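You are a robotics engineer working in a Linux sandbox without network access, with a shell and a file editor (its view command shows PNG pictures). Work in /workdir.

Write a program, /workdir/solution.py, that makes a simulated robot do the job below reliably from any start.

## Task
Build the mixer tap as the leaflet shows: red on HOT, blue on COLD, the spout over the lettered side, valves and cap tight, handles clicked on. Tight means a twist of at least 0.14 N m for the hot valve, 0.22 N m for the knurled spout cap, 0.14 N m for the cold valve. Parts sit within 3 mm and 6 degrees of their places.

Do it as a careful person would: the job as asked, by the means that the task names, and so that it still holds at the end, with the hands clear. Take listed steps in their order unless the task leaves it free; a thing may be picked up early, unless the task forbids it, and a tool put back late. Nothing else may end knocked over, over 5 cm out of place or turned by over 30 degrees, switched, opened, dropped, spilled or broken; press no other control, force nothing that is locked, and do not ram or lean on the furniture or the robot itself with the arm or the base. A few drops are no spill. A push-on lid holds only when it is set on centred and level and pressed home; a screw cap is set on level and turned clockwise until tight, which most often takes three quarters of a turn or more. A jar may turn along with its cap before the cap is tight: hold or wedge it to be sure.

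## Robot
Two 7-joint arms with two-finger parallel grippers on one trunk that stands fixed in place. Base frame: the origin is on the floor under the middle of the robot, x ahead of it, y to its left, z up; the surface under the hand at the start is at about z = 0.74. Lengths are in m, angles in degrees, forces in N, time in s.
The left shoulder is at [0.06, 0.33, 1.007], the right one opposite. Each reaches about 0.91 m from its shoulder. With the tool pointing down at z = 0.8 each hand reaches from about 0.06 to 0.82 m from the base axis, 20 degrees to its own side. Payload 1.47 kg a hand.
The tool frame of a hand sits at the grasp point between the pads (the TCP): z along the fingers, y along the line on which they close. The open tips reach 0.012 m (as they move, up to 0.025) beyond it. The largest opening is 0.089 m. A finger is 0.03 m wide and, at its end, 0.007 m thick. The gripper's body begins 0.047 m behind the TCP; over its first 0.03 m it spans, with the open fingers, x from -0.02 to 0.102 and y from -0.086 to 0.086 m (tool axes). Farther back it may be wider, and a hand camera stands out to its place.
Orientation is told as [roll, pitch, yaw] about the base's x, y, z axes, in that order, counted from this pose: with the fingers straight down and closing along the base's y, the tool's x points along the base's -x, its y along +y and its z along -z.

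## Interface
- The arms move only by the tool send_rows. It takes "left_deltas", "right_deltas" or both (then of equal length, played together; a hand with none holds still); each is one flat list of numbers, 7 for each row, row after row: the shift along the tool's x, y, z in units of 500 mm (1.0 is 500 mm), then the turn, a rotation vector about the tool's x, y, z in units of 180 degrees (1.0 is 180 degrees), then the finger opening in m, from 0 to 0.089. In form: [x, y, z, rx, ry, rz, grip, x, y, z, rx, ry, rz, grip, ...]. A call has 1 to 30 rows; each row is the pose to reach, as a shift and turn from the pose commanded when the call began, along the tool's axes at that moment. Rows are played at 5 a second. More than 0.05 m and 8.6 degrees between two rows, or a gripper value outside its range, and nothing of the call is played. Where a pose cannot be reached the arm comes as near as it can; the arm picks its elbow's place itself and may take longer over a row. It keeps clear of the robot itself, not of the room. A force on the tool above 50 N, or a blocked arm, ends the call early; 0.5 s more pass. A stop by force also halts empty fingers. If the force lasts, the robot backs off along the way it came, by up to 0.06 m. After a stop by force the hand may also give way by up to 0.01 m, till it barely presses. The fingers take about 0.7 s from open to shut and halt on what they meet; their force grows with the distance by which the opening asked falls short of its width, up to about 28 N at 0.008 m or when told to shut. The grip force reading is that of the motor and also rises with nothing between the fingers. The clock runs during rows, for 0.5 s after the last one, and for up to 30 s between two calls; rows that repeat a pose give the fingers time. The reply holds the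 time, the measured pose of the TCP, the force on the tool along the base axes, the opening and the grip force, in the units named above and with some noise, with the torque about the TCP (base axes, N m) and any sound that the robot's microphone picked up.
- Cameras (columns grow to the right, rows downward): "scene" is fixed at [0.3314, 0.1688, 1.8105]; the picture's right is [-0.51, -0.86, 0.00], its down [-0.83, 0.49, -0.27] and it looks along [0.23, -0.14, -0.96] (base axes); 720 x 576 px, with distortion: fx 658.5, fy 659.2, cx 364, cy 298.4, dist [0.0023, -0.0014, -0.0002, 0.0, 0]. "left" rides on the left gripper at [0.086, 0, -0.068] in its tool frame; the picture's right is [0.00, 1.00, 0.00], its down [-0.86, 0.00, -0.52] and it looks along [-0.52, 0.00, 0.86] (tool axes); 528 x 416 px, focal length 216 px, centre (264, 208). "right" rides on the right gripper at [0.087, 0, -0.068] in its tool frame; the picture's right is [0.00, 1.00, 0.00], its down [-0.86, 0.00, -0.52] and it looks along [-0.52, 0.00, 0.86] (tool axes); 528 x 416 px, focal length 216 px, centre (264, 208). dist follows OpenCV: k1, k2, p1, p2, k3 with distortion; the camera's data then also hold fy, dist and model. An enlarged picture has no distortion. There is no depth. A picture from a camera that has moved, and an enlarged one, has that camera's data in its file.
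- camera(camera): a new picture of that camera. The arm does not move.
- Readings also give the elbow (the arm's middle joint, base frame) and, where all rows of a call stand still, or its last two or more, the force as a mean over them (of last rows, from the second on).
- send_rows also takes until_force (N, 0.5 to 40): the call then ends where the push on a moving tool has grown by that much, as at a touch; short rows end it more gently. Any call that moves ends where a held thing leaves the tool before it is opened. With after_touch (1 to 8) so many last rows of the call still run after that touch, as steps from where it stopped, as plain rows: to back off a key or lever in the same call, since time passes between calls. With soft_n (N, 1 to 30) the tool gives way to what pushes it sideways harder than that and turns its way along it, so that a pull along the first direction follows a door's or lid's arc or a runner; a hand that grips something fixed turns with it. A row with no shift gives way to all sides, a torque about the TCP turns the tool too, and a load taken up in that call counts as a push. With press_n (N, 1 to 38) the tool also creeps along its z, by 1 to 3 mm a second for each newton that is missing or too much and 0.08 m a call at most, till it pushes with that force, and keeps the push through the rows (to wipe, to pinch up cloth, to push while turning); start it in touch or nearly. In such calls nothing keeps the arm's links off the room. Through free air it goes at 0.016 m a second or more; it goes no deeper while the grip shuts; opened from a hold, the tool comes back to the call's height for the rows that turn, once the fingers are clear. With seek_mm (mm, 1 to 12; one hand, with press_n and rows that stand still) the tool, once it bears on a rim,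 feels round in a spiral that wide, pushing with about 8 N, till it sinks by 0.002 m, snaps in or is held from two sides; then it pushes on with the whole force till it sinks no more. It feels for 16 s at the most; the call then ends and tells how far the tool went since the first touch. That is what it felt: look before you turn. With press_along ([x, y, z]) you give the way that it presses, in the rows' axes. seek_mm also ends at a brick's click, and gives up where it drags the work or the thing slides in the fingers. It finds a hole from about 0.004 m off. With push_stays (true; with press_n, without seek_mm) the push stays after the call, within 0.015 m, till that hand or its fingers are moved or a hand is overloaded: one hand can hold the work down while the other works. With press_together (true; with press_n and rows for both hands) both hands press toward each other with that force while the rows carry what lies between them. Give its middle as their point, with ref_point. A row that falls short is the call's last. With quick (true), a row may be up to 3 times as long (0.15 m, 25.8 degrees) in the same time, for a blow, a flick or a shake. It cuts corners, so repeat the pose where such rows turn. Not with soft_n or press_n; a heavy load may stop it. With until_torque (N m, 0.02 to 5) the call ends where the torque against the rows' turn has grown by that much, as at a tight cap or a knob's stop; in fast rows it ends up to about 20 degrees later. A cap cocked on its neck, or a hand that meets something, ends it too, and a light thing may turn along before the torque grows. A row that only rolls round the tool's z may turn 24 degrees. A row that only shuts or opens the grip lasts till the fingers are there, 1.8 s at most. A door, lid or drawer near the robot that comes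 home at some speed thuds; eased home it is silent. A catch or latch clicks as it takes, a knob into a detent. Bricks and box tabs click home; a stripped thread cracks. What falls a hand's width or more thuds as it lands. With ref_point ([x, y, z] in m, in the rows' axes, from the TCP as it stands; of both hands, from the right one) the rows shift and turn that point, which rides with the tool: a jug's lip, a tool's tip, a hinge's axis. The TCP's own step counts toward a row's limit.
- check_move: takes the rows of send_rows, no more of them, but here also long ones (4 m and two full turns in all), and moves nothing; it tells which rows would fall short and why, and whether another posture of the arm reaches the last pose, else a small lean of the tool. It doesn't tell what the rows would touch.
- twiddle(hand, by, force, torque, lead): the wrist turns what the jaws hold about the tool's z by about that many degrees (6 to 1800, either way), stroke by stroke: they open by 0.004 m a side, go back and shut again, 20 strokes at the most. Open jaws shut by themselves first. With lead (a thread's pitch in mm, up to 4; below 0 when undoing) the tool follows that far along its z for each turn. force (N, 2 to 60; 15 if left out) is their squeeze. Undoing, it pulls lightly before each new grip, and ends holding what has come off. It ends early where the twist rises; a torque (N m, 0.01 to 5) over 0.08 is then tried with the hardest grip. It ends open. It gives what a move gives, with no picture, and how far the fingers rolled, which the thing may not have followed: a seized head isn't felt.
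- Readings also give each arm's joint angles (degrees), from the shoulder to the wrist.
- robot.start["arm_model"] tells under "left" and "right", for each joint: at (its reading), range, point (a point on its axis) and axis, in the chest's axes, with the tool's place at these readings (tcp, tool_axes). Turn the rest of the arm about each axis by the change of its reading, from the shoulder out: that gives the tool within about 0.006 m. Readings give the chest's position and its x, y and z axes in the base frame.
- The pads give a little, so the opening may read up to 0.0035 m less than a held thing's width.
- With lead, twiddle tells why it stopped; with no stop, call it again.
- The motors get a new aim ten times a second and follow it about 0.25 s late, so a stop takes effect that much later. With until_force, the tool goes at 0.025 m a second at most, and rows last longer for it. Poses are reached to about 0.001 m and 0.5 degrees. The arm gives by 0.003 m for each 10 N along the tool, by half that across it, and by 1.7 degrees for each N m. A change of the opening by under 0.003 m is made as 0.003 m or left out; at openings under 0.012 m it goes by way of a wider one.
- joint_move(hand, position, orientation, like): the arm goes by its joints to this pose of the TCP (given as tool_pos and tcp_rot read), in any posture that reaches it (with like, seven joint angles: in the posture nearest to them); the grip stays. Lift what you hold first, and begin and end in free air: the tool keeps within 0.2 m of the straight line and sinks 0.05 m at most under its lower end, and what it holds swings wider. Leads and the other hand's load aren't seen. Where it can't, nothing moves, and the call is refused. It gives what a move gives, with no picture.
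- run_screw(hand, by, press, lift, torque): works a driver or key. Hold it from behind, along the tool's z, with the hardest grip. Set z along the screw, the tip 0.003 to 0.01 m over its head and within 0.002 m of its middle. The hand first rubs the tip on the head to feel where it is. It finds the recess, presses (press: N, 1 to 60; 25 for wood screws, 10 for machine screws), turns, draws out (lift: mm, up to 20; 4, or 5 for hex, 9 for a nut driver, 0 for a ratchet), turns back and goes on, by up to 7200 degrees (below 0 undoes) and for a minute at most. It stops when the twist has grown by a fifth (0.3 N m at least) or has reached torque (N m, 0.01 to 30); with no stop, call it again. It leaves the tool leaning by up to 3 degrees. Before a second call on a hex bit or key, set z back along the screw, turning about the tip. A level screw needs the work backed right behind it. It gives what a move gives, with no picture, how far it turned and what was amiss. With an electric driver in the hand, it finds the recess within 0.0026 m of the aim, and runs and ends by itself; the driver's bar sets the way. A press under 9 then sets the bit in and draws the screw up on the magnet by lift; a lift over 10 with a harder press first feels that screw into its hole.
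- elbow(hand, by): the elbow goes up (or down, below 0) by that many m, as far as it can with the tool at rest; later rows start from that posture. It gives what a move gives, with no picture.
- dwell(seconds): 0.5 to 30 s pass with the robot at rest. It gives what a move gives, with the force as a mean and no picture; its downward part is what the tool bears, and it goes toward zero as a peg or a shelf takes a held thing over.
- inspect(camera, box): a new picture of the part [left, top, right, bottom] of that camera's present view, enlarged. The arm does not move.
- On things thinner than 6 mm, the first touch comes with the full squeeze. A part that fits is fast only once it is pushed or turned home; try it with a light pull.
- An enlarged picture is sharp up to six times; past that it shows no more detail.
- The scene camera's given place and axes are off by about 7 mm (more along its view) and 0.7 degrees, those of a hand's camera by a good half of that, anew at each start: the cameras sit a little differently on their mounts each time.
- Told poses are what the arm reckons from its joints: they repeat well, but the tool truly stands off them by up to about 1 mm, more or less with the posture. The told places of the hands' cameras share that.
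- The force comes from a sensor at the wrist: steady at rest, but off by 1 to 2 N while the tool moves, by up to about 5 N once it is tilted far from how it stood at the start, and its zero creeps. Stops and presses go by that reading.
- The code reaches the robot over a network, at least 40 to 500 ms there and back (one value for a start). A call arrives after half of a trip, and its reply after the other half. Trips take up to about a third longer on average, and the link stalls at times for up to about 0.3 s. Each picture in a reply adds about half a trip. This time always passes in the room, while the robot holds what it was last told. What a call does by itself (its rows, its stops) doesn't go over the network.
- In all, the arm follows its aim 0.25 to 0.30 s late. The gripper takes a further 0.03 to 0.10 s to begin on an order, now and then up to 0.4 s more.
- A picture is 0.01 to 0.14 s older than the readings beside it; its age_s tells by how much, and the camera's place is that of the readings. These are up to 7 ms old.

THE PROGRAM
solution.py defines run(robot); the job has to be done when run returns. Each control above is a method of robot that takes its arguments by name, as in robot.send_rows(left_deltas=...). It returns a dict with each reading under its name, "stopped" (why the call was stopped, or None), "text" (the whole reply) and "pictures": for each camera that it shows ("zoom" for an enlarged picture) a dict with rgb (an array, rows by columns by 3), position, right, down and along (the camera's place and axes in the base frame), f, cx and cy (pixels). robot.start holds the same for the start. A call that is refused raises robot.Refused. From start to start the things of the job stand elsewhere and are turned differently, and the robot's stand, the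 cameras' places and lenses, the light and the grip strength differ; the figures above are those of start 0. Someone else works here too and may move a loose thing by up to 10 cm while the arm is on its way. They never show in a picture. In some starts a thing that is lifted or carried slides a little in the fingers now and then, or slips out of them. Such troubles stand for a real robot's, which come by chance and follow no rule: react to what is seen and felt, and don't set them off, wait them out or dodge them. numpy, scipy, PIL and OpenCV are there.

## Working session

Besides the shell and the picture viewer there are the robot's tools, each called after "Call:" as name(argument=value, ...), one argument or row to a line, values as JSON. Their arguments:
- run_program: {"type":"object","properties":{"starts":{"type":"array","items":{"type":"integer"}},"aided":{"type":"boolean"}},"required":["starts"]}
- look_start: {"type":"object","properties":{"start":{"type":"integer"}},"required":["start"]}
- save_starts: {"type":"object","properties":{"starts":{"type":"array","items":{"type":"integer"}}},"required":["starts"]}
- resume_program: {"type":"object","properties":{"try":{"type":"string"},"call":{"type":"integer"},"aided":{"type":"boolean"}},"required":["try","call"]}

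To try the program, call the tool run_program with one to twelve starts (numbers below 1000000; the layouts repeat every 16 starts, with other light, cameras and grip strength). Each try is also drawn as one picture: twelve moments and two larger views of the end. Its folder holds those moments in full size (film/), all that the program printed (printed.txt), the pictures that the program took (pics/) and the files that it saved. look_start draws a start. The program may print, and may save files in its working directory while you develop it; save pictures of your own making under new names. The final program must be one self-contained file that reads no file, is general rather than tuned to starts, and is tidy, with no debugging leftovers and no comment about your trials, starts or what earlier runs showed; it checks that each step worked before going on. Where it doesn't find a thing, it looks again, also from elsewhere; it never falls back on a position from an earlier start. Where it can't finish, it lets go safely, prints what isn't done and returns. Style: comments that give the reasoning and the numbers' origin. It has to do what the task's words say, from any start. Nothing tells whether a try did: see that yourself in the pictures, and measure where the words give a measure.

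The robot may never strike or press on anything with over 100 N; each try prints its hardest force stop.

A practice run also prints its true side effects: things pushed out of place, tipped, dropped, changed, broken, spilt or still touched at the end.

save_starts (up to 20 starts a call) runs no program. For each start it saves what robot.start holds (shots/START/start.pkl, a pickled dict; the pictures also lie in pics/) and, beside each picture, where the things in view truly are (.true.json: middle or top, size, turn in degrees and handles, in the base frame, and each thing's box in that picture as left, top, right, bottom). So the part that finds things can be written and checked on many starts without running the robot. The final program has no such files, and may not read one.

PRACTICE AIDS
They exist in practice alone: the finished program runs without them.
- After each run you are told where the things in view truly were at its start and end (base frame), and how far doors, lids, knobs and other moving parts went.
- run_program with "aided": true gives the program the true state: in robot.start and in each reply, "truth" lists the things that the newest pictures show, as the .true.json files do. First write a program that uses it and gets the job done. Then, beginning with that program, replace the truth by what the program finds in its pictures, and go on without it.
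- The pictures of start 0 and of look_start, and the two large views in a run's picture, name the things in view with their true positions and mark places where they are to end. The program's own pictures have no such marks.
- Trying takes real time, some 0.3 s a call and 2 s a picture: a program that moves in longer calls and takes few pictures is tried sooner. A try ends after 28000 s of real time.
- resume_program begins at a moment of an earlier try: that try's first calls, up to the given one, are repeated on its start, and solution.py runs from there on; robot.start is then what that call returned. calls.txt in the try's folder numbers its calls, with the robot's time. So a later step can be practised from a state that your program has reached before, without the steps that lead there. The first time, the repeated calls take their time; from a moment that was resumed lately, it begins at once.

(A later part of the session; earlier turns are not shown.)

```bash
cd /workdir; cat dev/src/f_bench.py
```

```text
# ------------------------------------------------------------- finding things

SURE = 0.42     # a merit from which a fit is believed
# The tilts at which the parts lie, if not upright: a valve on a flat, perhaps tipped onto its
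# thread, and the spout tipped onto its nozzle.
LAID = {'valve': (90, 77), 'spout': (0, 11.3)}


def surround(body, margin=8.0):
    """The corners of a box round the body."""
    skin = body.shape.skin
    return apply(body.pose, grid(*zip(skin.min(0) - margin, skin.max(0) + margin)))


def square(half, step):
    return grid(steps(half, step), steps(half, step), [0])


def ranked(bodies, views, offsets, tolerance, others=()):
    """Each of these bodies at the best of these offsets, the likeliest first.  Every edge point
    in view counts for or against, so that a body gains nothing by hiding behind a finger."""
    found = []
    for body in bodies:
        total, count, _ = evidence(body, views, offsets, tolerance, others)
        scores = total - 0.3 * count
        found.append((scores.max(), body.at(shift(*offsets[scores.argmax()]) @ body.pose)))
    return [body for _, body in sorted(found, key=lambda entry: -entry[0])]


def search(bodies, views, offsets, tolerance, others=()):
    return ranked(bodies, views, offsets, tolerance, others)[0]


def spun(body, doubt=6):
    """The body in the turns about its axis that the cameras can tell apart; the spout only in
    those within `doubt` of its present one."""
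    spins = steps(doubt, 2) if body.name == 'spout' else np.arange(0, PERIOD.get(body.name, 1), 10)
    return [body.at(body.pose @ turn(z=spin)) for spin in spins]


def resting(kind, place, yaw, tilt, spin):
    """A part with its hub over a place and its lowest point level with it."""
    shape = SHAPES[kind[0]]
    pose = turn(z=yaw) @ turn(y=tilt) @ turn(z=spin) @ shift(z=-shape.middle[2])
    return Body(shape, shift(*(place - apply(pose, shape.skin)[:, 2].min() * UP)) @ pose, *kind)


def blobs(view, colour, height):
    """Where the patches of a colour lie on a level plane, if they are 40 mm2 or more."""
    _, _, stats, middles = cv2.connectedComponentsWithStats(view.mask(colour))
    places = view.ground(middles[1:], height)
    return places[stats[1:, cv2.CC_STAT_AREA] * view.project(places)[1] ** 2 > 40]


def showing(views, point, count=4):
    """The sharpest views of a point.  With pixels over 1.4 mm any pattern passes for a part."""
    views = [view for view in views
             if view.project(point)[1] < 1.4 and view.shows(point + square(15, 15)).all()]
    return sorted(views, key=lambda view: view.project(point)[1])[:count]


def clutter(views, places, others):
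    """How much each place looks like a small thing: edges that run in all directions.  Bare
    wood and the straight rim of a tray give less than 0.1."""
    total, count = np.zeros(len(places)), np.zeros(len(places))
    for view in views:
        shown = view.shows(places)
        shown[shown] = view.unhidden(places[shown], others)
        if shown.any():
            pixels, size = view.project(places[shown])
            edges, spread = view.directions(1.5 / np.median(size)), 13 / np.median(size)
            mixed = (cv2.GaussianBlur(length(edges), (0, 0), spread)
                     - length(cv2.GaussianBlur(edges, (0, 0), spread)))
            total[shown] += look_up(mixed, pixels) / size
            count[shown] += 1 / size
    return total / np.maximum(count, 1e-6)


def find_deck(views, shape):
    """The deck, from a red and a blue patch that lie as far apart as its two labels."""
    guesses = []
    for view in views:
        for red, blue in itertools.product(*(blobs(view, c, TABLE + LABEL[c][2]) for c in LABEL)):
            if abs(length(blue - red) - length(LABEL['blue'] - LABEL['red'])) < 12:
                pose = shift(*red) @ turn(z=bearing(blue - red)) @ shift(*-LABEL['red'])
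                guess = Body(shape, pose, 'deck')
                guesses.append((support(guess, [view], HERE, 2.5)[0], guess))
    score, deck = max(guesses, key=lambda guess: guess[0], default=(0, None))
    if score < 0.35:
        raise Trouble('the deck is not to be seen')
    return deck


def find_large(name, views, middle, half, yaws):
    """A tray or the leaflet, by its outline.  Other straight edges can mislead a coarse search,
    so its 20 best places are each searched finely."""
    turned = [Body(SHAPES[name], shift(*middle, TABLE) @ turn(z=yaw), name) for yaw in yaws]
    offsets, guesses = square(half, 14), []
    scores = np.array([support(body, views, offsets, 8) for body in turned])
    for _ in range(20):
        which, where = np.unravel_index(scores.argmax(), scores.shape)
        scores[:, length(offsets - offsets[where]) < 25] = -1
        pose = shift(*offsets[where]) @ turned[which].pose
        near = [turned[0].at(pose @ turn(z=yaw)) for yaw in steps(4, 2)]
        guesses.append(search(near, views, square(12, 4), 3))
    body = fit(max(guesses, key=lambda body: support(body, views, HERE, 2.5)[0]), views, (6, 4, 3), STANDING)
    if support(body, views, HERE, 2)[0] < 0.4:
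        raise Trouble(f'the {name} is not to be seen')
    return body


def as_laid(kind, views, place, others):
    """Fits of a part, as it would lie on level ground, to what is within 20 mm of a place."""
    for tilt in LAID.get(kind[0], (0,)):
        yaws = np.arange(0, 360 if tilt else PERIOD.get(kind[0], 1), 15)
        ways = [resting(kind, place, yaw, tilt, 30 * (kind[0] == 'valve')) for yaw in yaws]
        body = search(ways, views, square(21, 3), 2.5, others)
        if len(ways) > 1:
            pivot = shift(*body.hub)
            ways = [body.at(pivot @ turn(z=yaw) @ inverse(pivot) @ body.pose) for yaw in steps(9, 3)]
            body = search(ways, views, square(3, 1.5), 1.8, others)
        yield fit(body, views, (3, 2, 1.5, 1.2), LEANING if tilt else STANDING, others)


def as_fallen(kind, views, place, others):
    """Fits of a part in any attitude, up to 40 mm over a place: it may lean or hang on things."""
    tilts = np.arange(0, 91 if kind[0] == 'glide ring' else 181, 18)    # that ring has no top side
    ways = [resting(kind, place, yaw, tilt, spin) for tilt in tilts
            for yaw in np.linspace(0, 360, int(20 * np.sin(np.radians(tilt))) + 1, endpoint=False)
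            for spin in np.arange(0, PERIOD.get(kind[0], 1), 22.5)]
    ways = [body for body in ways if body.middle[2] < place[2] + 45]     # else it would topple
    offsets = grid(steps(20, 5), steps(20, 5), np.arange(0, 41, 5.0))
    for body in ranked(ways, views[:3], offsets, 3.5)[:12]:
        body = fit(body, views, (6, 5, 4, 3), FREE, others)
        yield fit(body, views, (3, 2, 1.5, 1.2), FREE, others)


def identify(kind, fits, views, place, others):
    """The best of a part's fits at a place, and how good it is."""
    name, colour = kind
    if colour and not any((length(blobs(view, colour, place[2] + 20) - place - 20 * UP) < 40).any()
                          for view in views):
        return 0.0, None
    # A colour is a further proof, and so is the spout's size: its edges don't match by chance.
    # Upside down, a base ring has the edges of an upright one bar the chamfer, so it fits on both.
    found = [(merit(body, views, others) + 0.1 * bool(colour or name == 'spout')
              - 0.06 * (name == 'base ring' and body.tilt > 90), body)
             for body in fits(kind, views, place, others)
             if not colour or tint(body, views, others) > 0.3]
    return max(found, key=lambda guess: guess[0], default=(0.0, None))


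# --------------------------------------------------------------------- bench

class Bench:
    """The two arms, and what is known to be on the table."""

    def __init__(self, robot):
        self.robot = robot
        self.left, self.right = Arm(robot, 'left'), Arm(robot, 'right')
        self.deck = None
        self.fixtures = []      # trays and the leaflet
        self.holders = []       # the trays' collars and the peg under the spout
        self.loose = []         # parts that are not on the deck yet
        self.fitted = {}        # for each step done its part, with a pose in the deck's frame

    def others(self, *but):
        return [body for body in (self.deck, *self.fixtures, *self.holders, *self.loose)
                if body and body not in but]

    def floor(self, points):
        """The height of the table, tray or deck under points."""
        heights = np.full(np.shape(points)[:-1], TABLE)
        for body in (*self.fixtures, self.deck):
            if body.name in FLOORS:
                *half, height = FLOORS[body.name]
                heights[(np.abs(apply(inverse(body.pose), points)[..., :2]) < half).all(-1)] += height
        return heights

    def site(self, fitting, height=0.0):
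        return self.deck.pose @ shift(*FITTING[fitting], height)

    def mount(self, step, part):
        """From now on the part counts as a piece of the deck; with None, that of the step doesn't."""
        self.fitted.pop(step, None)
        if part:
            self.loose.remove(part)
            self.fitted[step] = part.at(inverse(self.deck.pose) @ part.pose)
        self.deck.shape = deck_shape()
        for piece in self.fitted.values():
            self.deck.shape.add(piece.shape, piece.pose)

    def park(self, arm):
        """High over its own side of the table, out of the other arm's way."""
        place = np.array([510.0, 520 * arm.sign, 1000])
        goal = tool_pose(place, bearing(place - arm.shoulder) + 180)
        if arm.error(goal)[0] > 10:
            self.rise(arm)
            arm.untwist(goal)

    def rise(self, arm):
        """Up and back into the free air, where a move by the joints may swing wide."""
        out = (arm.pose[:3, 3] - arm.shoulder) * (1, 1, 0)
        place = arm.shoulder * (1, 1, 0) + unit(out) * np.clip(length(out), 430, 520)
        place[2] = max(arm.pose[2, 3], 970)
        arm.move(*route(arm, tool_pose(place, yaw_and_lean(arm.pose)[0]), self.others()))

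    def travel(self, arm, goal, held=None):
        """Take the hand to a pose, and with it the part that it holds."""
        self.park(self.right if arm is self.left else self.left)
        if arm.twisted and not held:
            self.rise(arm)
            arm.untwist(tool_pose(arm.pose[:3, 3], bearing(arm.pose[:3, 3] - arm.shoulder) + 180))
        carried = held and inverse(arm.pose) @ held.pose
        try:
            arm.move(*route(arm, goal, self.others(held), held))
        finally:
            if held:
                held.pose = arm.pose @ carried

    def look_at(self, arm, point, yaw, distance, slant=None):
        """Take the camera to where it looks at a point, or as near as the arm goes with ease.
        At a yaw of 180 it looks back towards the shoulder, at 90 and 270 across."""
        pose = arm.aim(point, bearing(point - arm.shoulder) + yaw * arm.sign, distance, slant)
        inward = unit((arm.shoulder - pose[:3, 3]) * (1, 1, 0))
        for _ in range(60):
            spare = arm.posture(pose)[0]
            if not 30 < spare < 380:
                pose = shift(*(10 * np.sign(200 - spare) * inward)) @ pose
            elif gap(Body(arm.shape(OPEN), pose), self.others()) < 29:
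                pose = shift(z=10) @ pose
            else:
                break
        arm.grip = OPEN
        self.travel(arm, pose)

    def look_at_deck(self, arm, yaw, distance):
        """One picture of the whole deck and one of each fitting."""
        self.look_at(arm, self.deck.middle, yaw, distance)
        return [arm.view(surround(self.deck))] + [
            arm.view(apply(self.site(fitting), grid((-30, 30), (-30, 30), (33, 115))))
            for fitting in FITTING]

    def calibrate(self, arm):
        """Seen from three sides, the deck tells where it is and how the camera sits."""
        views = [view for yaw, distance in ((70, 300), (160, 235), (270, 270))
                 for view in self.look_at_deck(arm, yaw, distance)]
        deck = fit(self.deck, views[::4], (12, 8, 5, 3, 2, 1.5), STANDING, calibrate=arm)
        deck = fit(deck, views, (2, 1.5, 1, 0.7), STANDING, calibrate=arm)
        if merit(deck, views) < SURE:
            arm.correction = np.eye(4)
            raise Trouble(f'the {arm.side} camera does not make out the deck')
        arm.calibrated = True
        self.deck.pose = deck.pose

    def photograph(self, arm, y, attempt):
        """A patch of the table, 530 mm square, from two sides: a whole picture and four enlarged.
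        Each attempt looks from other sides, and every third also nearer to the table's edge."""
        x, aside = ((570, 0), (570, 30), (500, -30))[attempt % 3]
        middle, views = np.array([x, y, TABLE]), []
        for yaw in (90, 270):
            self.look_at(arm, middle, yaw + aside, 380, 25)
            views += [arm.view()] + [arm.view(middle + corner + grid((-145, 145), (-145, 145), [0]))
                                     for corner in grid((-120, 120), (-120, 120), [0])]
        return views

    def survey(self, wanted, attempt):
        """Look over the whole table and find the deck and the wanted parts; returns the views."""
        views = [view for arm, y in ((self.right, -210), (self.left, 440), (self.left, 120))
                 for view in self.photograph(arm, y, attempt)]
        wide = views[::5] + [self.left.first, self.right.first] * (not self.fixtures)
        deck = find_deck(views, self.deck.shape if self.deck else SHAPES['deck'])
        self.deck = fit(deck, showing(views, deck.middle) or wide, (6, 4, 3, 2), STANDING)
        self.fixtures = self.fixtures or [find_large('leaflet', wide, (850, 100), 250, steps(30, 5))]
        for arm in (self.right, self.left):
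            if not arm.calibrated:
                self.calibrate(arm)
        self.fixtures[1:] = [find_large('tray', wide, (620, y), 200, np.arange(0, 180, 5))
                             for y in (420, -200)]
        self.find_parts(views, wanted)
        return views

    def unexplained(self, views, known):
        """Cluttered places that nothing in a growing list accounts for, the most cluttered first."""
        places, leaflet = grid(np.arange(210, 860, 8), np.arange(-470, 710, 8), [0.0]), self.fixtures[0]
        places[:, 2] = self.floor(places)
        busy = clutter(views, places + 10 * UP, [self.deck, leaflet])
        busy[leaflet.distance(places, cap=60) < 50] = 0
        while True:
            for body in known:
                busy[body.distance(places * (1, 1, 0) + body.middle * UP) < 14] = 0
            if busy.max() < 0.25:
                return
            place = places[busy.argmax()]
            busy[length(places - place) < 26] = 0
            yield place

    def guess(self, kind, fits, views, place):
        near = showing(views, place + 10 * UP)
        return identify(kind, fits, near, place, [self.deck, self.fixtures[0]]) if near else (0.0, None)

    def has_room(self, body, found):
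        """Whether a fit is more than a second sight of something that is there already."""
        twins = [apply(self.deck.pose, part.hub) for part in self.fitted.values() if part.name == body.name]
        return (all(length(body.hub - hub) > 10 for hub in twins)
                and all(length(body.hub - other.hub) > 20 for other in found)
                and gap(body, [self.deck, *found]) > -5)

    def find_parts(self, views, wanted):
        """Name what lies at each cluttered place beside the deck, till all parts are found."""
        wanted, guesses, found = [*wanted, ('collar', None), ('collar', None)], [], []

        def choose(level):
            missing, found[:] = list(wanted), []
            for score, body in sorted(guesses, key=lambda guess: -guess[0]):
                if score > level and body.kind in missing and self.has_room(body, found):
                    missing.remove(body.kind)
                    found.append(body)
            return missing

        for place in self.unexplained(views, found):
            for kind in set(wanted) if place[2] < TABLE + 20 else ():
                score, body = self.guess(kind, as_laid, views, place)
                if score > 0.3 and self.floor(body.hub) != place[2]:
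                    score, body = self.guess(kind, as_laid, views, np.r_[body.hub[:2], self.floor(body.hub)])
                guesses.append((score, body))
            if not choose(SURE + 0.1):
                break
        choose(SURE)
        self.loose = [body for body in found if body.name != 'collar']
        # The peg is hidden under the nozzle of the spout as that stands in its tray.
        pegs = [body for body in self.holders if body.name == 'peg']
        pegs += [Body(SHAPES['peg'], body.pose @ shift(x=116), 'peg') for body in self.loose
                 if body.name == 'spout' and body.tilt < 5]
        self.holders = pegs[:1] + [body for body in found if body.name == 'collar']

    def examine(self, guess):
        """Close pictures from three sides tell whether a part is there, and how it lies."""
        arm = min(self.left, self.right, key=lambda arm: abs(length((guess.hub - arm.shoulder)[:2]) - 480))
        views = []
        for yaw in (70, 170, 280):
            self.look_at(arm, guess.middle, yaw, 220)
            views.append(arm.view(surround(guess, 22)))
        place = np.r_[guess.hub[:2], max(guess.skin()[:, 2].min() - 20, TABLE)]
        score, body = identify(guess.kind, as_fallen, views, place, self.others())
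        if score > SURE + 0.08 and self.has_room(body, self.loose):
            self.loose.append(body)

    def find_fallen(self, views, kind, count):
        """After a mishap the parts of a kind may lie anyhow, or hang on a fitting.  Those that
        seem to lie as usual are examined first, then the likeliest of the other places."""
        def guesses(usual):
            yield from usual
            doubtful = []
            tops = [self.site(fitting, height)[:3, 3] for fitting in FITTING for height in (35, 75)]
            for place in itertools.chain(self.unexplained(views, self.loose + self.holders), tops):
                score, body = self.guess(kind, as_fallen, views, place)
                if score > SURE + 0.1 and self.has_room(body, self.loose):
                    yield body
                elif score > 0.3 and self.has_room(body, self.loose):
                    doubtful.append((score, body))
            yield from (body for _, body in sorted(doubtful, key=lambda guess: -guess[0])[:4])

        likely = guesses([body for body in self.loose if body.kind == kind])
        self.loose = [body for body in self.loose if body.kind != kind]
        for guess in likely:
            if self.has_room(guess, self.loose):
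                self.examine(guess)
            if [body.kind for body in self.loose].count(kind) == count:
                return
```

```bash
cd /workdir; cat dev/src/g_job.py
```

```text
# ------------------------------------------------------------------ handling

class Plan:
    def __init__(self, score, arm=None, hold=None, goal=None):
        self.score, self.arm, self.hold, self.goal = score, arm, hold, goal


class Handler(Bench):
    """Picks parts up and sets them down."""

    held = None     # the arm that carries a part, the part, and the tool's pose where it took it

    def plan(self, arm, part, goals, leans, stood=True):
        """The hold that leaves most room both where the part is and at one of the poses that
        `goals` gives for that hold.  Among equals, the one with the least turning of the wrist."""
        others, picks = self.others(part), []
        if length(part.middle - arm.shoulder) > 850 or arm.sign * part.middle[1] < -260:
            return Plan(0.0)

        def turning(a, b):
            return 1 - abs(arm.posture(a)[2] - arm.posture(b)[2]) / 1500

        for lean, (spare, worth) in itertools.product(leans, ((7.0, 1.0), (3.5, 0.6))):
            for hold in holds(part, lean, spare, stood, others):
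                tool = part.pose @ hold.pose
                # Leaning by more than 66 degrees where it sets the part down, the hand hits the table.
                if (-hold.pose[2, 2] if stood else length(hold.pose[:2, 2])) < 0.4:
                    continue
                if gap(Body(arm.shape(hold.opening), tool), [part]) < 0.5:
                    continue
                score = room(arm, tool, (hold.width, hold.opening), others) * worth
                # A grip by the ends is the less sure, and so is one with a finger over the other.
                score *= (1 - 0.7 * (abs(hold.pose[2, 1]) > 0.9)) * (1 - abs(tool[2, 1]))
                picks.append((score * turning(arm.pose, tool), hold))
        best = Plan(0.0)
        for score, hold in sorted(picks, key=lambda pick: -pick[0]):
            if score <= best.score + 0.02:
                break
            ends = [(turning(part.pose @ hold.pose, goal @ hold.pose), arm.ease(goal @ hold.pose), goal)
                    for goal in goals(hold)]
            for worth, ease, goal in sorted(ends, key=lambda end: -end[0] * end[1]):
                if min(score, ease * worth) <= best.score + 0.02:
                    break
                there = room(arm, goal @ hold.pose, (hold.width, hold.width + 12), others) * worth
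                if min(score, there) > best.score:
                    best = Plan(min(score, there), arm, hold, goal)
        return best

    def berths(self, part, ways):
        """The part's poses on the best places of the bare table in front of the robot, lying
        each of these ways.  The table's edge may be as far out as x = 300."""
        others = self.others(part)
        spots = grid(np.arange(370, 500, 40), np.arange(-100, 260, 50), [TABLE])
        space = np.min([other.distance(spots + 8 * UP, cap=110.0) for other in others], axis=0)
        ease = np.array([self.left.ease(tool_pose(spot + 28 * UP, 180)) for spot in spots])
        worth, poses = np.minimum(space / 110, ease), []
        for k, way in itertools.product(np.argsort(-worth)[:10], ways):
            pose = shift(*spots[k]) @ turn(z=bearing(spots[k] - self.left.shoulder)) @ way
            skin = part.at(pose).skin()
            if (worth[k] > 0.7 * worth.max() and skin[:, 0].min() > 330
                    and min(other.distance(skin).min() for other in others) > 15):
                poses.append(pose)
        return poses

    def sight(self, arm, part):
        """Find the part again near where it was, in a close picture from where the hand is."""
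        view, others = arm.view(surround(part, 18)), self.others(part)
        found = search(spun(part), [view], square(15, 1.5), 1.5, others)
        found = fit(found, [view], (3, 2, 1, 0.7), LEANING if 2 < part.tilt < 178 else STANDING, others)
        if merit(found, [view], others) < 0.35:
            raise Trouble(f'the {part.name} is not where it was')
        # Of the turns in which it looks the same, keep the one for which the hold was planned.
        spin = turn_of(inverse(part.pose) @ found.pose)[2]
        part.pose = found.pose @ turn(z=wrapped(spin, PERIOD.get(part.name, 1e-6)) - spin)

    def in_hand(self, arm, part, view, others=()):
        """Measure how the part sits in the fingers, where it may have slid down or swung."""
        if arm.width < 4:
            raise Trouble(f'the {part.name} is not in the fingers')
        pivot, scored = shift(*part.hub) @ axes_of(arm.pose), []
        for slid, swung in itertools.product((0, 2.5, 5, 7.5, 10, 12.5, -2.5), (0, -7, 7)):
            start = part.at(shift(z=-slid) @ pivot @ turn(y=swung) @ inverse(pivot) @ part.pose)
            found = fit(start, [view], (2, 1.5, 1, 0.7), (0.8, 1, 1.5, 1, 3, 4), others, frame=arm.pose)
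            # One picture tells distance poorly, so the likelier fit is one that has not moved,
            # or else has moved straight down.
            moved, lean = found.hub - part.hub, between(found.pose[:3, 2], part.pose[:3, 2])
            doubt = 0.02 * length(moved[:2]) + 0.003 * (abs(moved[2]) + lean)
            scored.append((merit(found, [view], others) - doubt, found))
        found = max(scored, key=lambda entry: entry[0])[1]
        if merit(found, [view], others) < 0.3:
            raise Trouble(f'the {part.name} sits badly in the fingers')
        part.pose = found.pose

    def close_on(self, arm, tool, width, name, drop=40):
        """Feel down to a pose with open fingers and shut them on something of a known width."""
        if arm.feel(backed(tool, drop), tool) > 2.5:
            raise Trouble(f'the fingers met something beside the {name}')
        arm.set_grip(SHUT)
        if abs(arm.width - width) > 5:
            raise Trouble(f'the fingers missed the {name}')

    def pick(self, arm, part, hold):
        arm.grip = hold.opening
        self.travel(arm, backed(part.pose @ hold.pose, 50))
        self.sight(arm, part)
        self.close_on(arm, part.pose @ hold.pose, hold.width, part.name)
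        self.held = arm, part, arm.pose
        # Straight up till it is clear, for it may hang on a fitting.
        rises = (z for z in (18, 33, 48, 63) if gap(part.at(shift(z=z) @ part.pose), self.others(part)) > 6)
        self.carry(arm, part, arm.move, shift(z=next(rises, 78)) @ arm.pose, stride=10)

    @staticmethod
    def carry(arm, part, motion, *goals, **options):
        """Make one of the arm's motions and keep track of the part in its fingers."""
        carried = inverse(arm.pose) @ part.pose
        try:
            return motion(*goals, **options)
        finally:
            part.pose = arm.pose @ carried

    @staticmethod
    def tool_for(arm, part, goal):
        return goal @ inverse(part.pose) @ arm.pose

    def let_go(self, arm, rise=50):
        self.held = None
        arm.set_grip(arm.width + 12)
        arm.move(backed(arm.pose, rise), stride=15)

    def set_down(self, arm, part, goal):
        self.travel(arm, shift(z=15) @ self.tool_for(arm, part, goal), part)
        self.in_hand(arm, part, arm.view(surround(part, 12)))
        tool = self.tool_for(arm, part, goal)
        if self.carry(arm, part, arm.feel, shift(z=8) @ tool, shift(z=-4) @ tool, force=3) > 9:
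            raise Trouble(f'something is under the {part.name}')
        self.let_go(arm)
        part.pose = shift(*(part.pose - goal)[:2, 3]) @ goal

    def relay(self, part, enough):
        """Move a part to where, and to how, the left hand can take it from straight above.
        The plainest way that scores `enough` is taken."""
        ways = [turn(z=yaw) for yaw in range(0, 360, 20)]
        if part.name == 'spout':
            # It tips onto its nozzle, which hangs 21.5 mm high and 107 mm beyond the foot's edge.
            ways = [way @ shift(x=-17) @ turn(y=11.3) @ shift(x=-19) for way in ways]
        standing = [goal for goal in self.berths(part, ways)
                    if part.name != 'spout' or self.left.ease(goal @ NECK) > 0.4]

        def lying(hold):
            # On its side across the left arm's line of reach, it can be stood up from either end.
            # A handle balances on a ball at 96 degrees; from 75 it falls towards its foot.
            tilt, spin = 75 if part.name == 'handle' else 90, -bearing(hold.pose[:3, 2])
            return self.berths(part, [resting(part.kind, HERE[0], yaw, tilt, spin).pose for yaw in (90, -90)])

        gentle, steep = (-12, 12, -24, 24), (-35, 35, -30, 30, -45, 45, -55, 55, -60, 60)
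        if part.tilt < 30:
            tries = [((0,), True), (gentle, True)]
        else:
            tries = [((0, *gentle, *steep), True), ((0, -15, 15), False), ((-24, 24, *steep), False)]
        best = Plan(0.0)
        for leans, stood in tries:
            goals = (lambda hold: standing) if stood else lying
            for arm in (self.left, self.right):
                best = max(best, self.plan(arm, part, goals, leans, stood), key=lambda plan: plan.score)
            if best.score > enough:
                break
        if not best.arm:
            raise Trouble(f'no way to grip the {part.name}')
        self.pick(best.arm, part, best.hold)
        self.set_down(best.arm, part, best.goal)

    def free_hands(self):
        """After a mishap: put back what is still held, open the fingers and draw the hands up."""
        if self.held and self.held[0].width > 4:
            arm, part, origin = self.held
            try:
                self.carry(arm, part, arm.move, shift(z=30) @ arm.pose, stride=15)
                self.travel(arm, shift(z=30) @ origin, part)
                arm.feel(origin, force=3)
            except (Trouble, self.robot.Refused) as trouble:
                print(f'The {part.name} could not be put back: {trouble}.')
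        self.held = None
        for arm in (self.left, self.right):
            if arm.pose[2, 3] < 950:
                arm.set_grip(arm.width + 12)
                arm.send(arm.through([backed(arm.pose, 30), shift(z=40) @ backed(arm.pose, 30)], 15))
```

```bash
cd /workdir; cat dev/src/h_steps.py
```

```text
# ------------------------------------------------------------------- the job

class Step:
    """A part for a fitting.  Heights are over the deck's underside: `mouth` is the top of what
    the part goes over or into, `rest` is where its foot lands, and `home` where it is to end."""

    def __init__(self, name, colour, fitting, mouth, rest, home, tight=None):
        self.name, self.colour, self.fitting, self.tight = name, colour, fitting, tight
        self.mouth, self.rest, self.home = mouth, rest, home
        self.kind = name, colour

    def __str__(self):
        place = {'red': 'HOT', 'blue': 'COLD', 'post': 'the post'}[self.fitting]
        return f'{self.colour + " " if self.colour else ""}{self.name} on {place}'


# The leaflet's order.  A seat ends at 58, a tight valve's spindle at 98, and the post at 108.
STEPS = [
    *(Step('base ring', None, side, 58, 33, 33) for side in LABEL),
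    *(Step('valve', side, side, 58, 46.5, 42.4, tight=0.14) for side in LABEL),
    *(Step('shroud', None, side, 99, 45, 45) for side in LABEL),
    *(Step('handle', side, side, 99, 84.8, 83.9) for side in LABEL),
    Step('glide ring', None, 'post', 108, 41, 41),
    Step('spout', None, 'post', 108, 50, 50),
    Step('cap', None, 'post', 108, 98.5, 95, tight=0.22),
]
SPOUT, CAP = STEPS[-2:]
# The neck belongs at -90 on the deck, but the cap drags it clockwise by 2 as it comes tight.
ASKEW = -88.5
# To press a part home: the fingers' opening, the height of the face that they bear on, and the
# most force.  Push fits take up to 45 N, and the arm stops itself at 50.
PRESS = {'base ring': (34, 12, 12), 'glide ring': (25, 9, 12), 'shroud': (12, 35.5, 12),
         'spout': (25, 45, 46), 'handle': (SHUT, 28, 47)}
# To turn a part: the height of the finger tips, some 4 mm clear of the seat or the spout, and
# the degrees of a step in winding it tight.  The pads creep on the round cap, so it takes more.
TURN = {'valve': (62.5, 1.5), 'cap': (99.5, 3.0)}


class Builder(Handler):
    """Carries out the leaflet's steps."""

    drawn = 0.0         # how far the deck has been moved
    clicked = False     # whether the present step's part was heard to snap in
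    swivelled = False   # whether the spout has been turned on its post

    def goals(self, step):
        """The spout's neck goes over the lettered side, a handle's arms along the deck's edges."""
        yaws = {'spout': (ASKEW,), 'handle': (0, 90, 180, 270)}.get(step.name, range(0, 360, 15))
        goals = [self.site(step.fitting, step.rest) @ turn(z=yaw) for yaw in yaws]
        if step.name == 'spout' and self.left.ease(goals[0] @ NECK) < 0.4:
            # The wrist is near its end there: the spout goes on askew and is swivelled later.
            goals += [goals[0] @ turn(z=yaw) for yaw in (-35, 35)]
        return goals

    def draw_deck(self):
        """If a fitting is too far out for an upright hand, which reaches 709 mm at the height of
        the work, draw the deck in by its post: no more than 42 mm, as things may move by 50."""
        arm, others = self.left, self.others(self.deck)

        def farthest(move):
            sites = np.array([self.site(fitting)[:3, 3] for fitting in FITTING])
            return length((sites + move - arm.shoulder)[:, :2]).max()

        def space(move):
            return gap(self.deck.at(shift(*(move + 4 * UP)) @ self.deck.pose), others)

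        way = min(farthest(HERE) - 688, 42 - self.drawn)
        inward = bearing(arm.shoulder - self.deck.middle)
        moves = [apply(turn(z=inward + side), (way, 0, 0)) for side in steps(50, 10)]
        moves = [move for move in moves if way > 10
                 and min(space(move / 2), space(1.2 * move)) > space(0 * move) - 1]
        if not moves:
            return
        move = min(moves, key=farthest)
        # The fingers close along the way, so that one of them pushes the post ahead of it.
        grips = [tool_pose(self.site('post', 45 + tip_reach(22))[:3, 3], bearing(move) + side)
                 for side in (90, -90)]
        grip = max(grips, key=lambda grip: room(arm, grip, (36,), self.others()))
        arm.grip = 44.0
        self.travel(arm, shift(z=75) @ grip)
        self.close_on(arm, grip, 22, 'post', drop=75)
        self.drawn += length(move)
        self.carry(arm, self.deck, arm.move, shift(*move) @ arm.pose, stride=4)
        self.let_go(arm, 80)
        self.calibrate(arm)

    def beside(self, step, part):
        """How far a part is from the axis of the step's fitting."""
        return length((part.hub - self.site(step.fitting)[:3, 3])[:2])

    def choose(self, step):
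        """The loose part for a step.  Of two alike: one that is on the fitting, else the left one."""
        parts = [part for part in self.loose if part.kind == step.kind]
        if not parts:
            raise Trouble(f'the {step.name} is not to be seen')
        return max(parts, key=lambda part: (self.beside(step, part) < 45, part.middle[1]))

    def fetch(self, step, part):
        """Pick up a part with the left hand; returns where on the deck it is to go."""
        for enough in (0.2, 0.1, 0.03, 0.0):
            if part.tilt < 15:
                plan = self.plan(self.left, part, lambda hold: self.goals(step), (0,))
                if plan.score > enough:
                    self.pick(self.left, part, plan.hold)
                    return inverse(self.deck.pose) @ plan.goal
            self.relay(part, enough)
        raise Trouble(f'the {step.name} cannot be taken from above')

    def see_deck(self, view, part):
        """Follow the deck, as the camera sees it from here; one fitting tells little of its yaw."""
        seen = fit(self.deck, [view], (3, 2, 1, 0.7), (20, 20, 0.02, 0.02, 0.02, 0.15), [part])
        if merit(seen, [view], [part]) < 0.3:
            raise Trouble('the deck is not where it was')
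        self.deck.pose = seen.pose

    def view_site(self, step, part):
        low = max(33, step.rest - 15)
        fitting = apply(self.site(step.fitting), grid((-24, 24), (-24, 24), (low, step.mouth)))
        return self.left.view(np.vstack([surround(part, 10), fitting]))

    def height(self, part):
        return part.pose[2, 3] - self.deck.pose[2, 3]

    def set_on(self, step, part, goal):
        """Hold the part over its fitting, line the two up in one picture, and lower it by feel."""
        arm, entry = self.left, step.mouth - step.rest

        def tool(rise):
            return shift(z=rise) @ self.tool_for(arm, part, self.deck.pose @ goal)

        self.travel(arm, tool(entry + 14), part)
        for _ in range(5):
            view = self.view_site(step, part)
            self.in_hand(arm, part, view)
            self.see_deck(view, part)
            if gap(Body(arm.shape(arm.width + 12), tool(1)), self.others(part)) < 0:
                raise Trouble(f'the {part.name} has slid too far in the fingers')
            miss, lean = arm.error(tool(entry + 14))
            if miss > 4 or lean > 2.5:
                self.carry(arm, part, arm.move, tool(entry + 14), stride=10)
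                continue
            rest = arm.read('wrist_force')
            self.carry(arm, part, arm.feel, tool(entry + 6), tool(-2))
            if self.height(part) > step.rest + 2:
                # It brushed the mouth.  A steady push goes on by 3 mm a row where it is free.
                rows = int(8 + (self.height(part) - step.rest) / 3)
                self.carry(arm, part, arm.send, [arm.pose] * min(rows, 30), press_n=9)
            self.carry(arm, part, arm.ease_off, rest)
            if self.height(part) > step.rest + 2:
                self.in_hand(arm, part, self.view_site(step, part), [self.deck])
            if self.height(part) < step.mouth - 0.6 * entry:
                return self.let_go(arm)
            self.carry(arm, part, arm.move, tool(entry + 14), stride=10)
        raise Trouble(f'the {part.name} does not go on')

    def hover(self, step, part):
        """Take the open hand over a fitting, with the camera looking along the deck."""
        above = step.mouth + part.shape.skin[:, 2].max() + 40
        low, high = self.yaws_at(step, part, above - 25, 40)
        yaw = (low + high) / 2 + wrapped(bearing(self.deck.pose[:3, 0]) - (low + high) / 2, 180)
        self.left.grip = 60.0
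        self.travel(self.left, tool_pose(self.site(step.fitting, above)[:3, 3], np.clip(yaw, low, high)))

    def look_on(self, step, part, sure=0.35):
        """Measure how a part sits on its fitting; returns its pose relative to where it is to end."""
        if step is SPOUT:
            self.hover(step, part)      # seen end on, the neck's reflections pass for its outline
        view = self.view_site(step, part)
        self.see_deck(view, part)
        others, place = [self.deck], self.site(step.fitting)
        spin = turn(z=bearing((inverse(place) @ part.pose)[:3, 0]))
        starts = [part.at(place @ shift(z=z) @ spin) for z in np.arange(step.home, step.mouth + 2, 2)]
        fits = [fit(search(spun(start, 45), [view], HERE, 1.2, others), [view],
                    (2, 1.5, 1, 0.7), (0.7, 0.7, 3, 1, 1, 20), others) for start in starts[:14]]
        found = max(fits, key=lambda body: merit(body, [view], others))
        if merit(found, [view], others) < sure:
            raise Trouble(f'the {part.name} is not on its fitting')
        part.pose = found.pose
        return inverse(self.site(step.fitting, step.home)) @ part.pose

    def yaws_at(self, step, part, height, width):
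        """The widest range of tool yaws, lowest and highest, in which the hand is free on a
        fitting with its tips at a height."""
        arm = self.left
        place = self.site(step.fitting, height + tip_reach(width))[:3, 3]
        yaws = bearing(place - arm.shoulder) + 180 + steps(135, 15)
        hands = (Body(arm.shape(max(width, 36)), shift(z=8) @ tool_pose(place, yaw)) for yaw in yaws)
        free = [gap(hand, self.others(part)) > 6 for hand in hands]
        runs = [[yaw for yaw, _ in run] for clear, run in
                itertools.groupby(zip(yaws, free), key=lambda pair: pair[1]) if clear]
        if not runs:
            raise Trouble(f'no room for the hand at the {part.name}')
        widest = max(runs, key=len)
        return widest[0], widest[-1]

    def press(self, step, part):
        """Press a part home with the finger tips; returns whether it snapped in."""
        arm, (width, face, force) = self.left, PRESS[part.name]
        low, high = self.yaws_at(step, part, step.home + face, width)
        yaw = (low + high) / 2 + wrapped(yaw_and_lean(arm.pose)[0] - (low + high) / 2)
        top = self.site(step.fitting, self.height(part) + face + tip_reach(width))[:3, 3]
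        tool = tool_pose(top, np.clip(yaw, low, high))
        self.travel(arm, shift(z=25) @ tool)
        arm.set_grip(width)
        rest = arm.read('wrist_force')
        arm.feel(shift(z=step.home - self.height(part) - 3) @ tool, force=4)
        arm.push(force, rest)
        snapped = 'snap' in arm.heard
        arm.move(shift(z=15) @ tool, stride=10)
        arm.grip = 60.0
        arm.move(shift(z=35) @ tool, stride=10)
        return snapped

    def screw(self, step, part):
        """Turn a part clockwise, stroke by stroke, till it takes well over the twist asked for."""
        arm, width, period = self.left, WAIST[part.name][0], PERIOD.get(part.name, 15)
        tips, notch = TURN[part.name]
        low, high = self.yaws_at(step, part, tips, width + 10)
        if high - low < 75:
            raise Trouble(f'no room to turn the {part.name}')
        place = self.site(step.fitting, tips + tip_reach(width))[:3, 3]

        def yaw():
            return (low + high) / 2 + wrapped(yaw_and_lean(arm.pose)[0] - (low + high) / 2)

        def wind(by, pace, **options):
            # The tool follows the thread's lead of 1.5 mm a turn.
            angles = np.linspace(0, by, int(abs(by) / pace) + 2)[1:]
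            rows = [arm.pose @ turn(z=angle) @ shift(z=angle / 240) for angle in angles]
            return arm.send(rows + rows[-1:] * (0 if options else 2), **options)

        def regrip():
            """Open, go back by whole flats and shut; returns what the twist reads without a load."""
            arm.set_grip(width + 10)
            back, start = (high - yaw() + 3) // period * period, tool_pose(place, yaw())
            rows = [start @ turn(z=-angle) for angle in np.linspace(0, back, int(back / 22) + 2)]
            arm.send(rows + rows[-1:])
            arm.send(rows[-1:] * 3)     # the grip had drawn the tool aside; this centres it again
            zero = arm.read('torque')[2]
            arm.set_grip(SHUT)
            if abs(arm.width - width) > 5:
                raise Trouble(f'the fingers missed the {part.name}')
            return zero

        first = high - (high - bearing(part.pose[:3, 0])) % period
        arm.grip = width + 14
        self.travel(arm, shift(z=45) @ tool_pose(place, first))
        self.close_on(arm, tool_pose(place, first), width, part.name)
        for stroke in range(int(2200 / (high - low - 30))):
            # A light push lets the thread take.  A fast stroke ends some 15 degrees late, so it
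            # ends at a low twist, and the rest is wound up in small steps, read at rest.
            push = {'press_n': 4} if stroke == 0 else {}
            stopped = wind(yaw() - low, 10, until_torque=0.6 * step.tight, **push)
            zero = regrip()
            twists = []
            while stopped and len(twists) * notch < (15 if max(twists, default=0) < 0.5 else 60):
                wind(notch, 1.5)
                twists.insert(0, (arm.read('torque')[2] - zero) / step.tight)
                # Readings scatter by up to 0.1 N m, so the more of them agree the lower the bar.
                if any(sum(twists[:count]) > count * bar for count, bar in ((1, 2.3), (3, 1.6), (8, 1.35))):
                    return self.let_go(arm)
        raise Trouble(f'the {part.name} does not take the thread')

    def swivel(self, part, yaw):
        """Turn the spout on its post till its neck is at a yaw on the deck."""
        arm, goal = self.left, self.site('post', self.height(part)) @ turn(z=yaw)
        grip = max((NECK, NECK @ turn(z=180)),
                   key=lambda grip: min(arm.ease(part.pose @ grip), arm.ease(goal @ grip)))
        arm.grip = WAIST['spout'][0] + 14
        self.travel(arm, shift(z=50) @ part.pose @ grip)
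        self.close_on(arm, part.pose @ grip, WAIST['spout'][0], 'spout')
        by, pivot = bearing((inverse(part.pose) @ goal)[:3, 0]), self.site('post')
        rows = [pivot @ turn(z=angle) @ inverse(pivot) @ arm.pose
                for angle in np.linspace(0, by, int(abs(by) / 3) + 2)]
        self.carry(arm, part, arm.send, rows + rows[-1:])
        self.let_go(arm)

    def seated(self, step, part):
        return self.height(part) < step.rest + 3 and part.tilt < 6 and self.beside(step, part) < 5

    def fasten(self, step, part):
        """Screw or press home a part that rests on its fitting, and see that it is there."""
        off = self.look_on(step, part)
        if not self.seated(step, part):
            raise Trouble(f'the {part.name} is stuck part way on')
        if step.tight:
            self.screw(step, part)
            off = self.look_on(step, part)
        elif step.name == 'handle' or off[2, 3] > 1.8:
            self.clicked |= self.press(step, part)
            off = self.look_on(step, part)
        if step.name == 'spout':
            yaw, slack = (-90, 4) if CAP in self.fitted else (ASKEW, 2)
            if abs(bearing(off[:3, 0]) - yaw) > slack:
                self.swivelled = True
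                self.swivel(part, yaw)
                off = self.look_on(step, part)
            if abs(bearing(off[:3, 0]) - yaw) > slack:
                raise Trouble('the spout is not over the lettered side')
        if step.name == 'handle' and not self.clicked:
            raise Trouble('the handle has not clicked')
        if length(off[:3, 3]) > 2.4 or part.tilt > 4:
            raise Trouble(f'the {part.name} is not home')

    def find_on(self, step):
        """See whether the step's part is on its fitting."""
        part = Body(SHAPES[step.name], self.site(step.fitting, step.rest) @ turn(z=-90), *step.kind)
        try:
            self.hover(step, part)
            self.look_on(step, part, 0.45)
        except Trouble:
            return False
        self.loose.append(part)
        return True

    def recover(self, step, attempt):
        """After a mishap: find the step's part on its fitting, or by a new survey.  Either look
        can err, so they take turns in going first."""
        self.free_hands()
        if attempt % 2 and self.find_on(step):
            return
        count = self.wanted().count(step.kind)
        self.find_fallen(self.survey(self.wanted(), attempt), step.kind, count)
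        if not attempt % 2 and [body.kind for body in self.loose].count(step.kind) < count:
            self.find_on(step)

    def wanted(self):
        return [step.kind for step in STEPS if step not in self.fitted]

    def install(self, step, first=0):
        """Carry out a step, with new attempts after mishaps; returns whether it is done."""
        self.clicked = False
        for attempt in range(first, 10):
            part = None
            try:
                if attempt:
                    self.recover(step, attempt)
                part = self.choose(step)
                if self.seated(step, part):
                    self.hover(step, part)
                else:
                    self.draw_deck()
                    self.set_on(step, part, self.fetch(step, part))
                self.fasten(step, part)
                self.mount(step, part)
                return True
            except (Trouble, self.robot.Refused) as trouble:
                print(f'{step}: {trouble}.')
                self.loose = [body for body in self.loose if body is not part]
        return False

    def revisit(self, step):
        self.mount(step, None)
        return self.install(step, first=1)

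    def begin(self):
        for attempt in range(4):
            try:
                self.survey(self.wanted(), attempt)
                return True
            except (Trouble, self.robot.Refused) as trouble:
                print(f'Looking over the table: {trouble}.')
        return False

    def build(self):
        if self.begin() and all(self.install(step) for step in STEPS):
            # The cap may have dragged the spout too far, and turning that back may ease the cap.
            self.swivelled = False
            if self.revisit(SPOUT) and self.swivelled:
                self.revisit(CAP)


def run(robot):
    job = Builder(robot)
    job.build()
    try:
        job.free_hands()
        job.park(job.left)
    except (Trouble, robot.Refused) as trouble:
        print(f'Drawing back: {trouble}.')
    undone = ', '.join(str(step) for step in STEPS if step not in job.fitted)
    print(f'Not done: {undone}.' if undone else 'The tap is built.')
```

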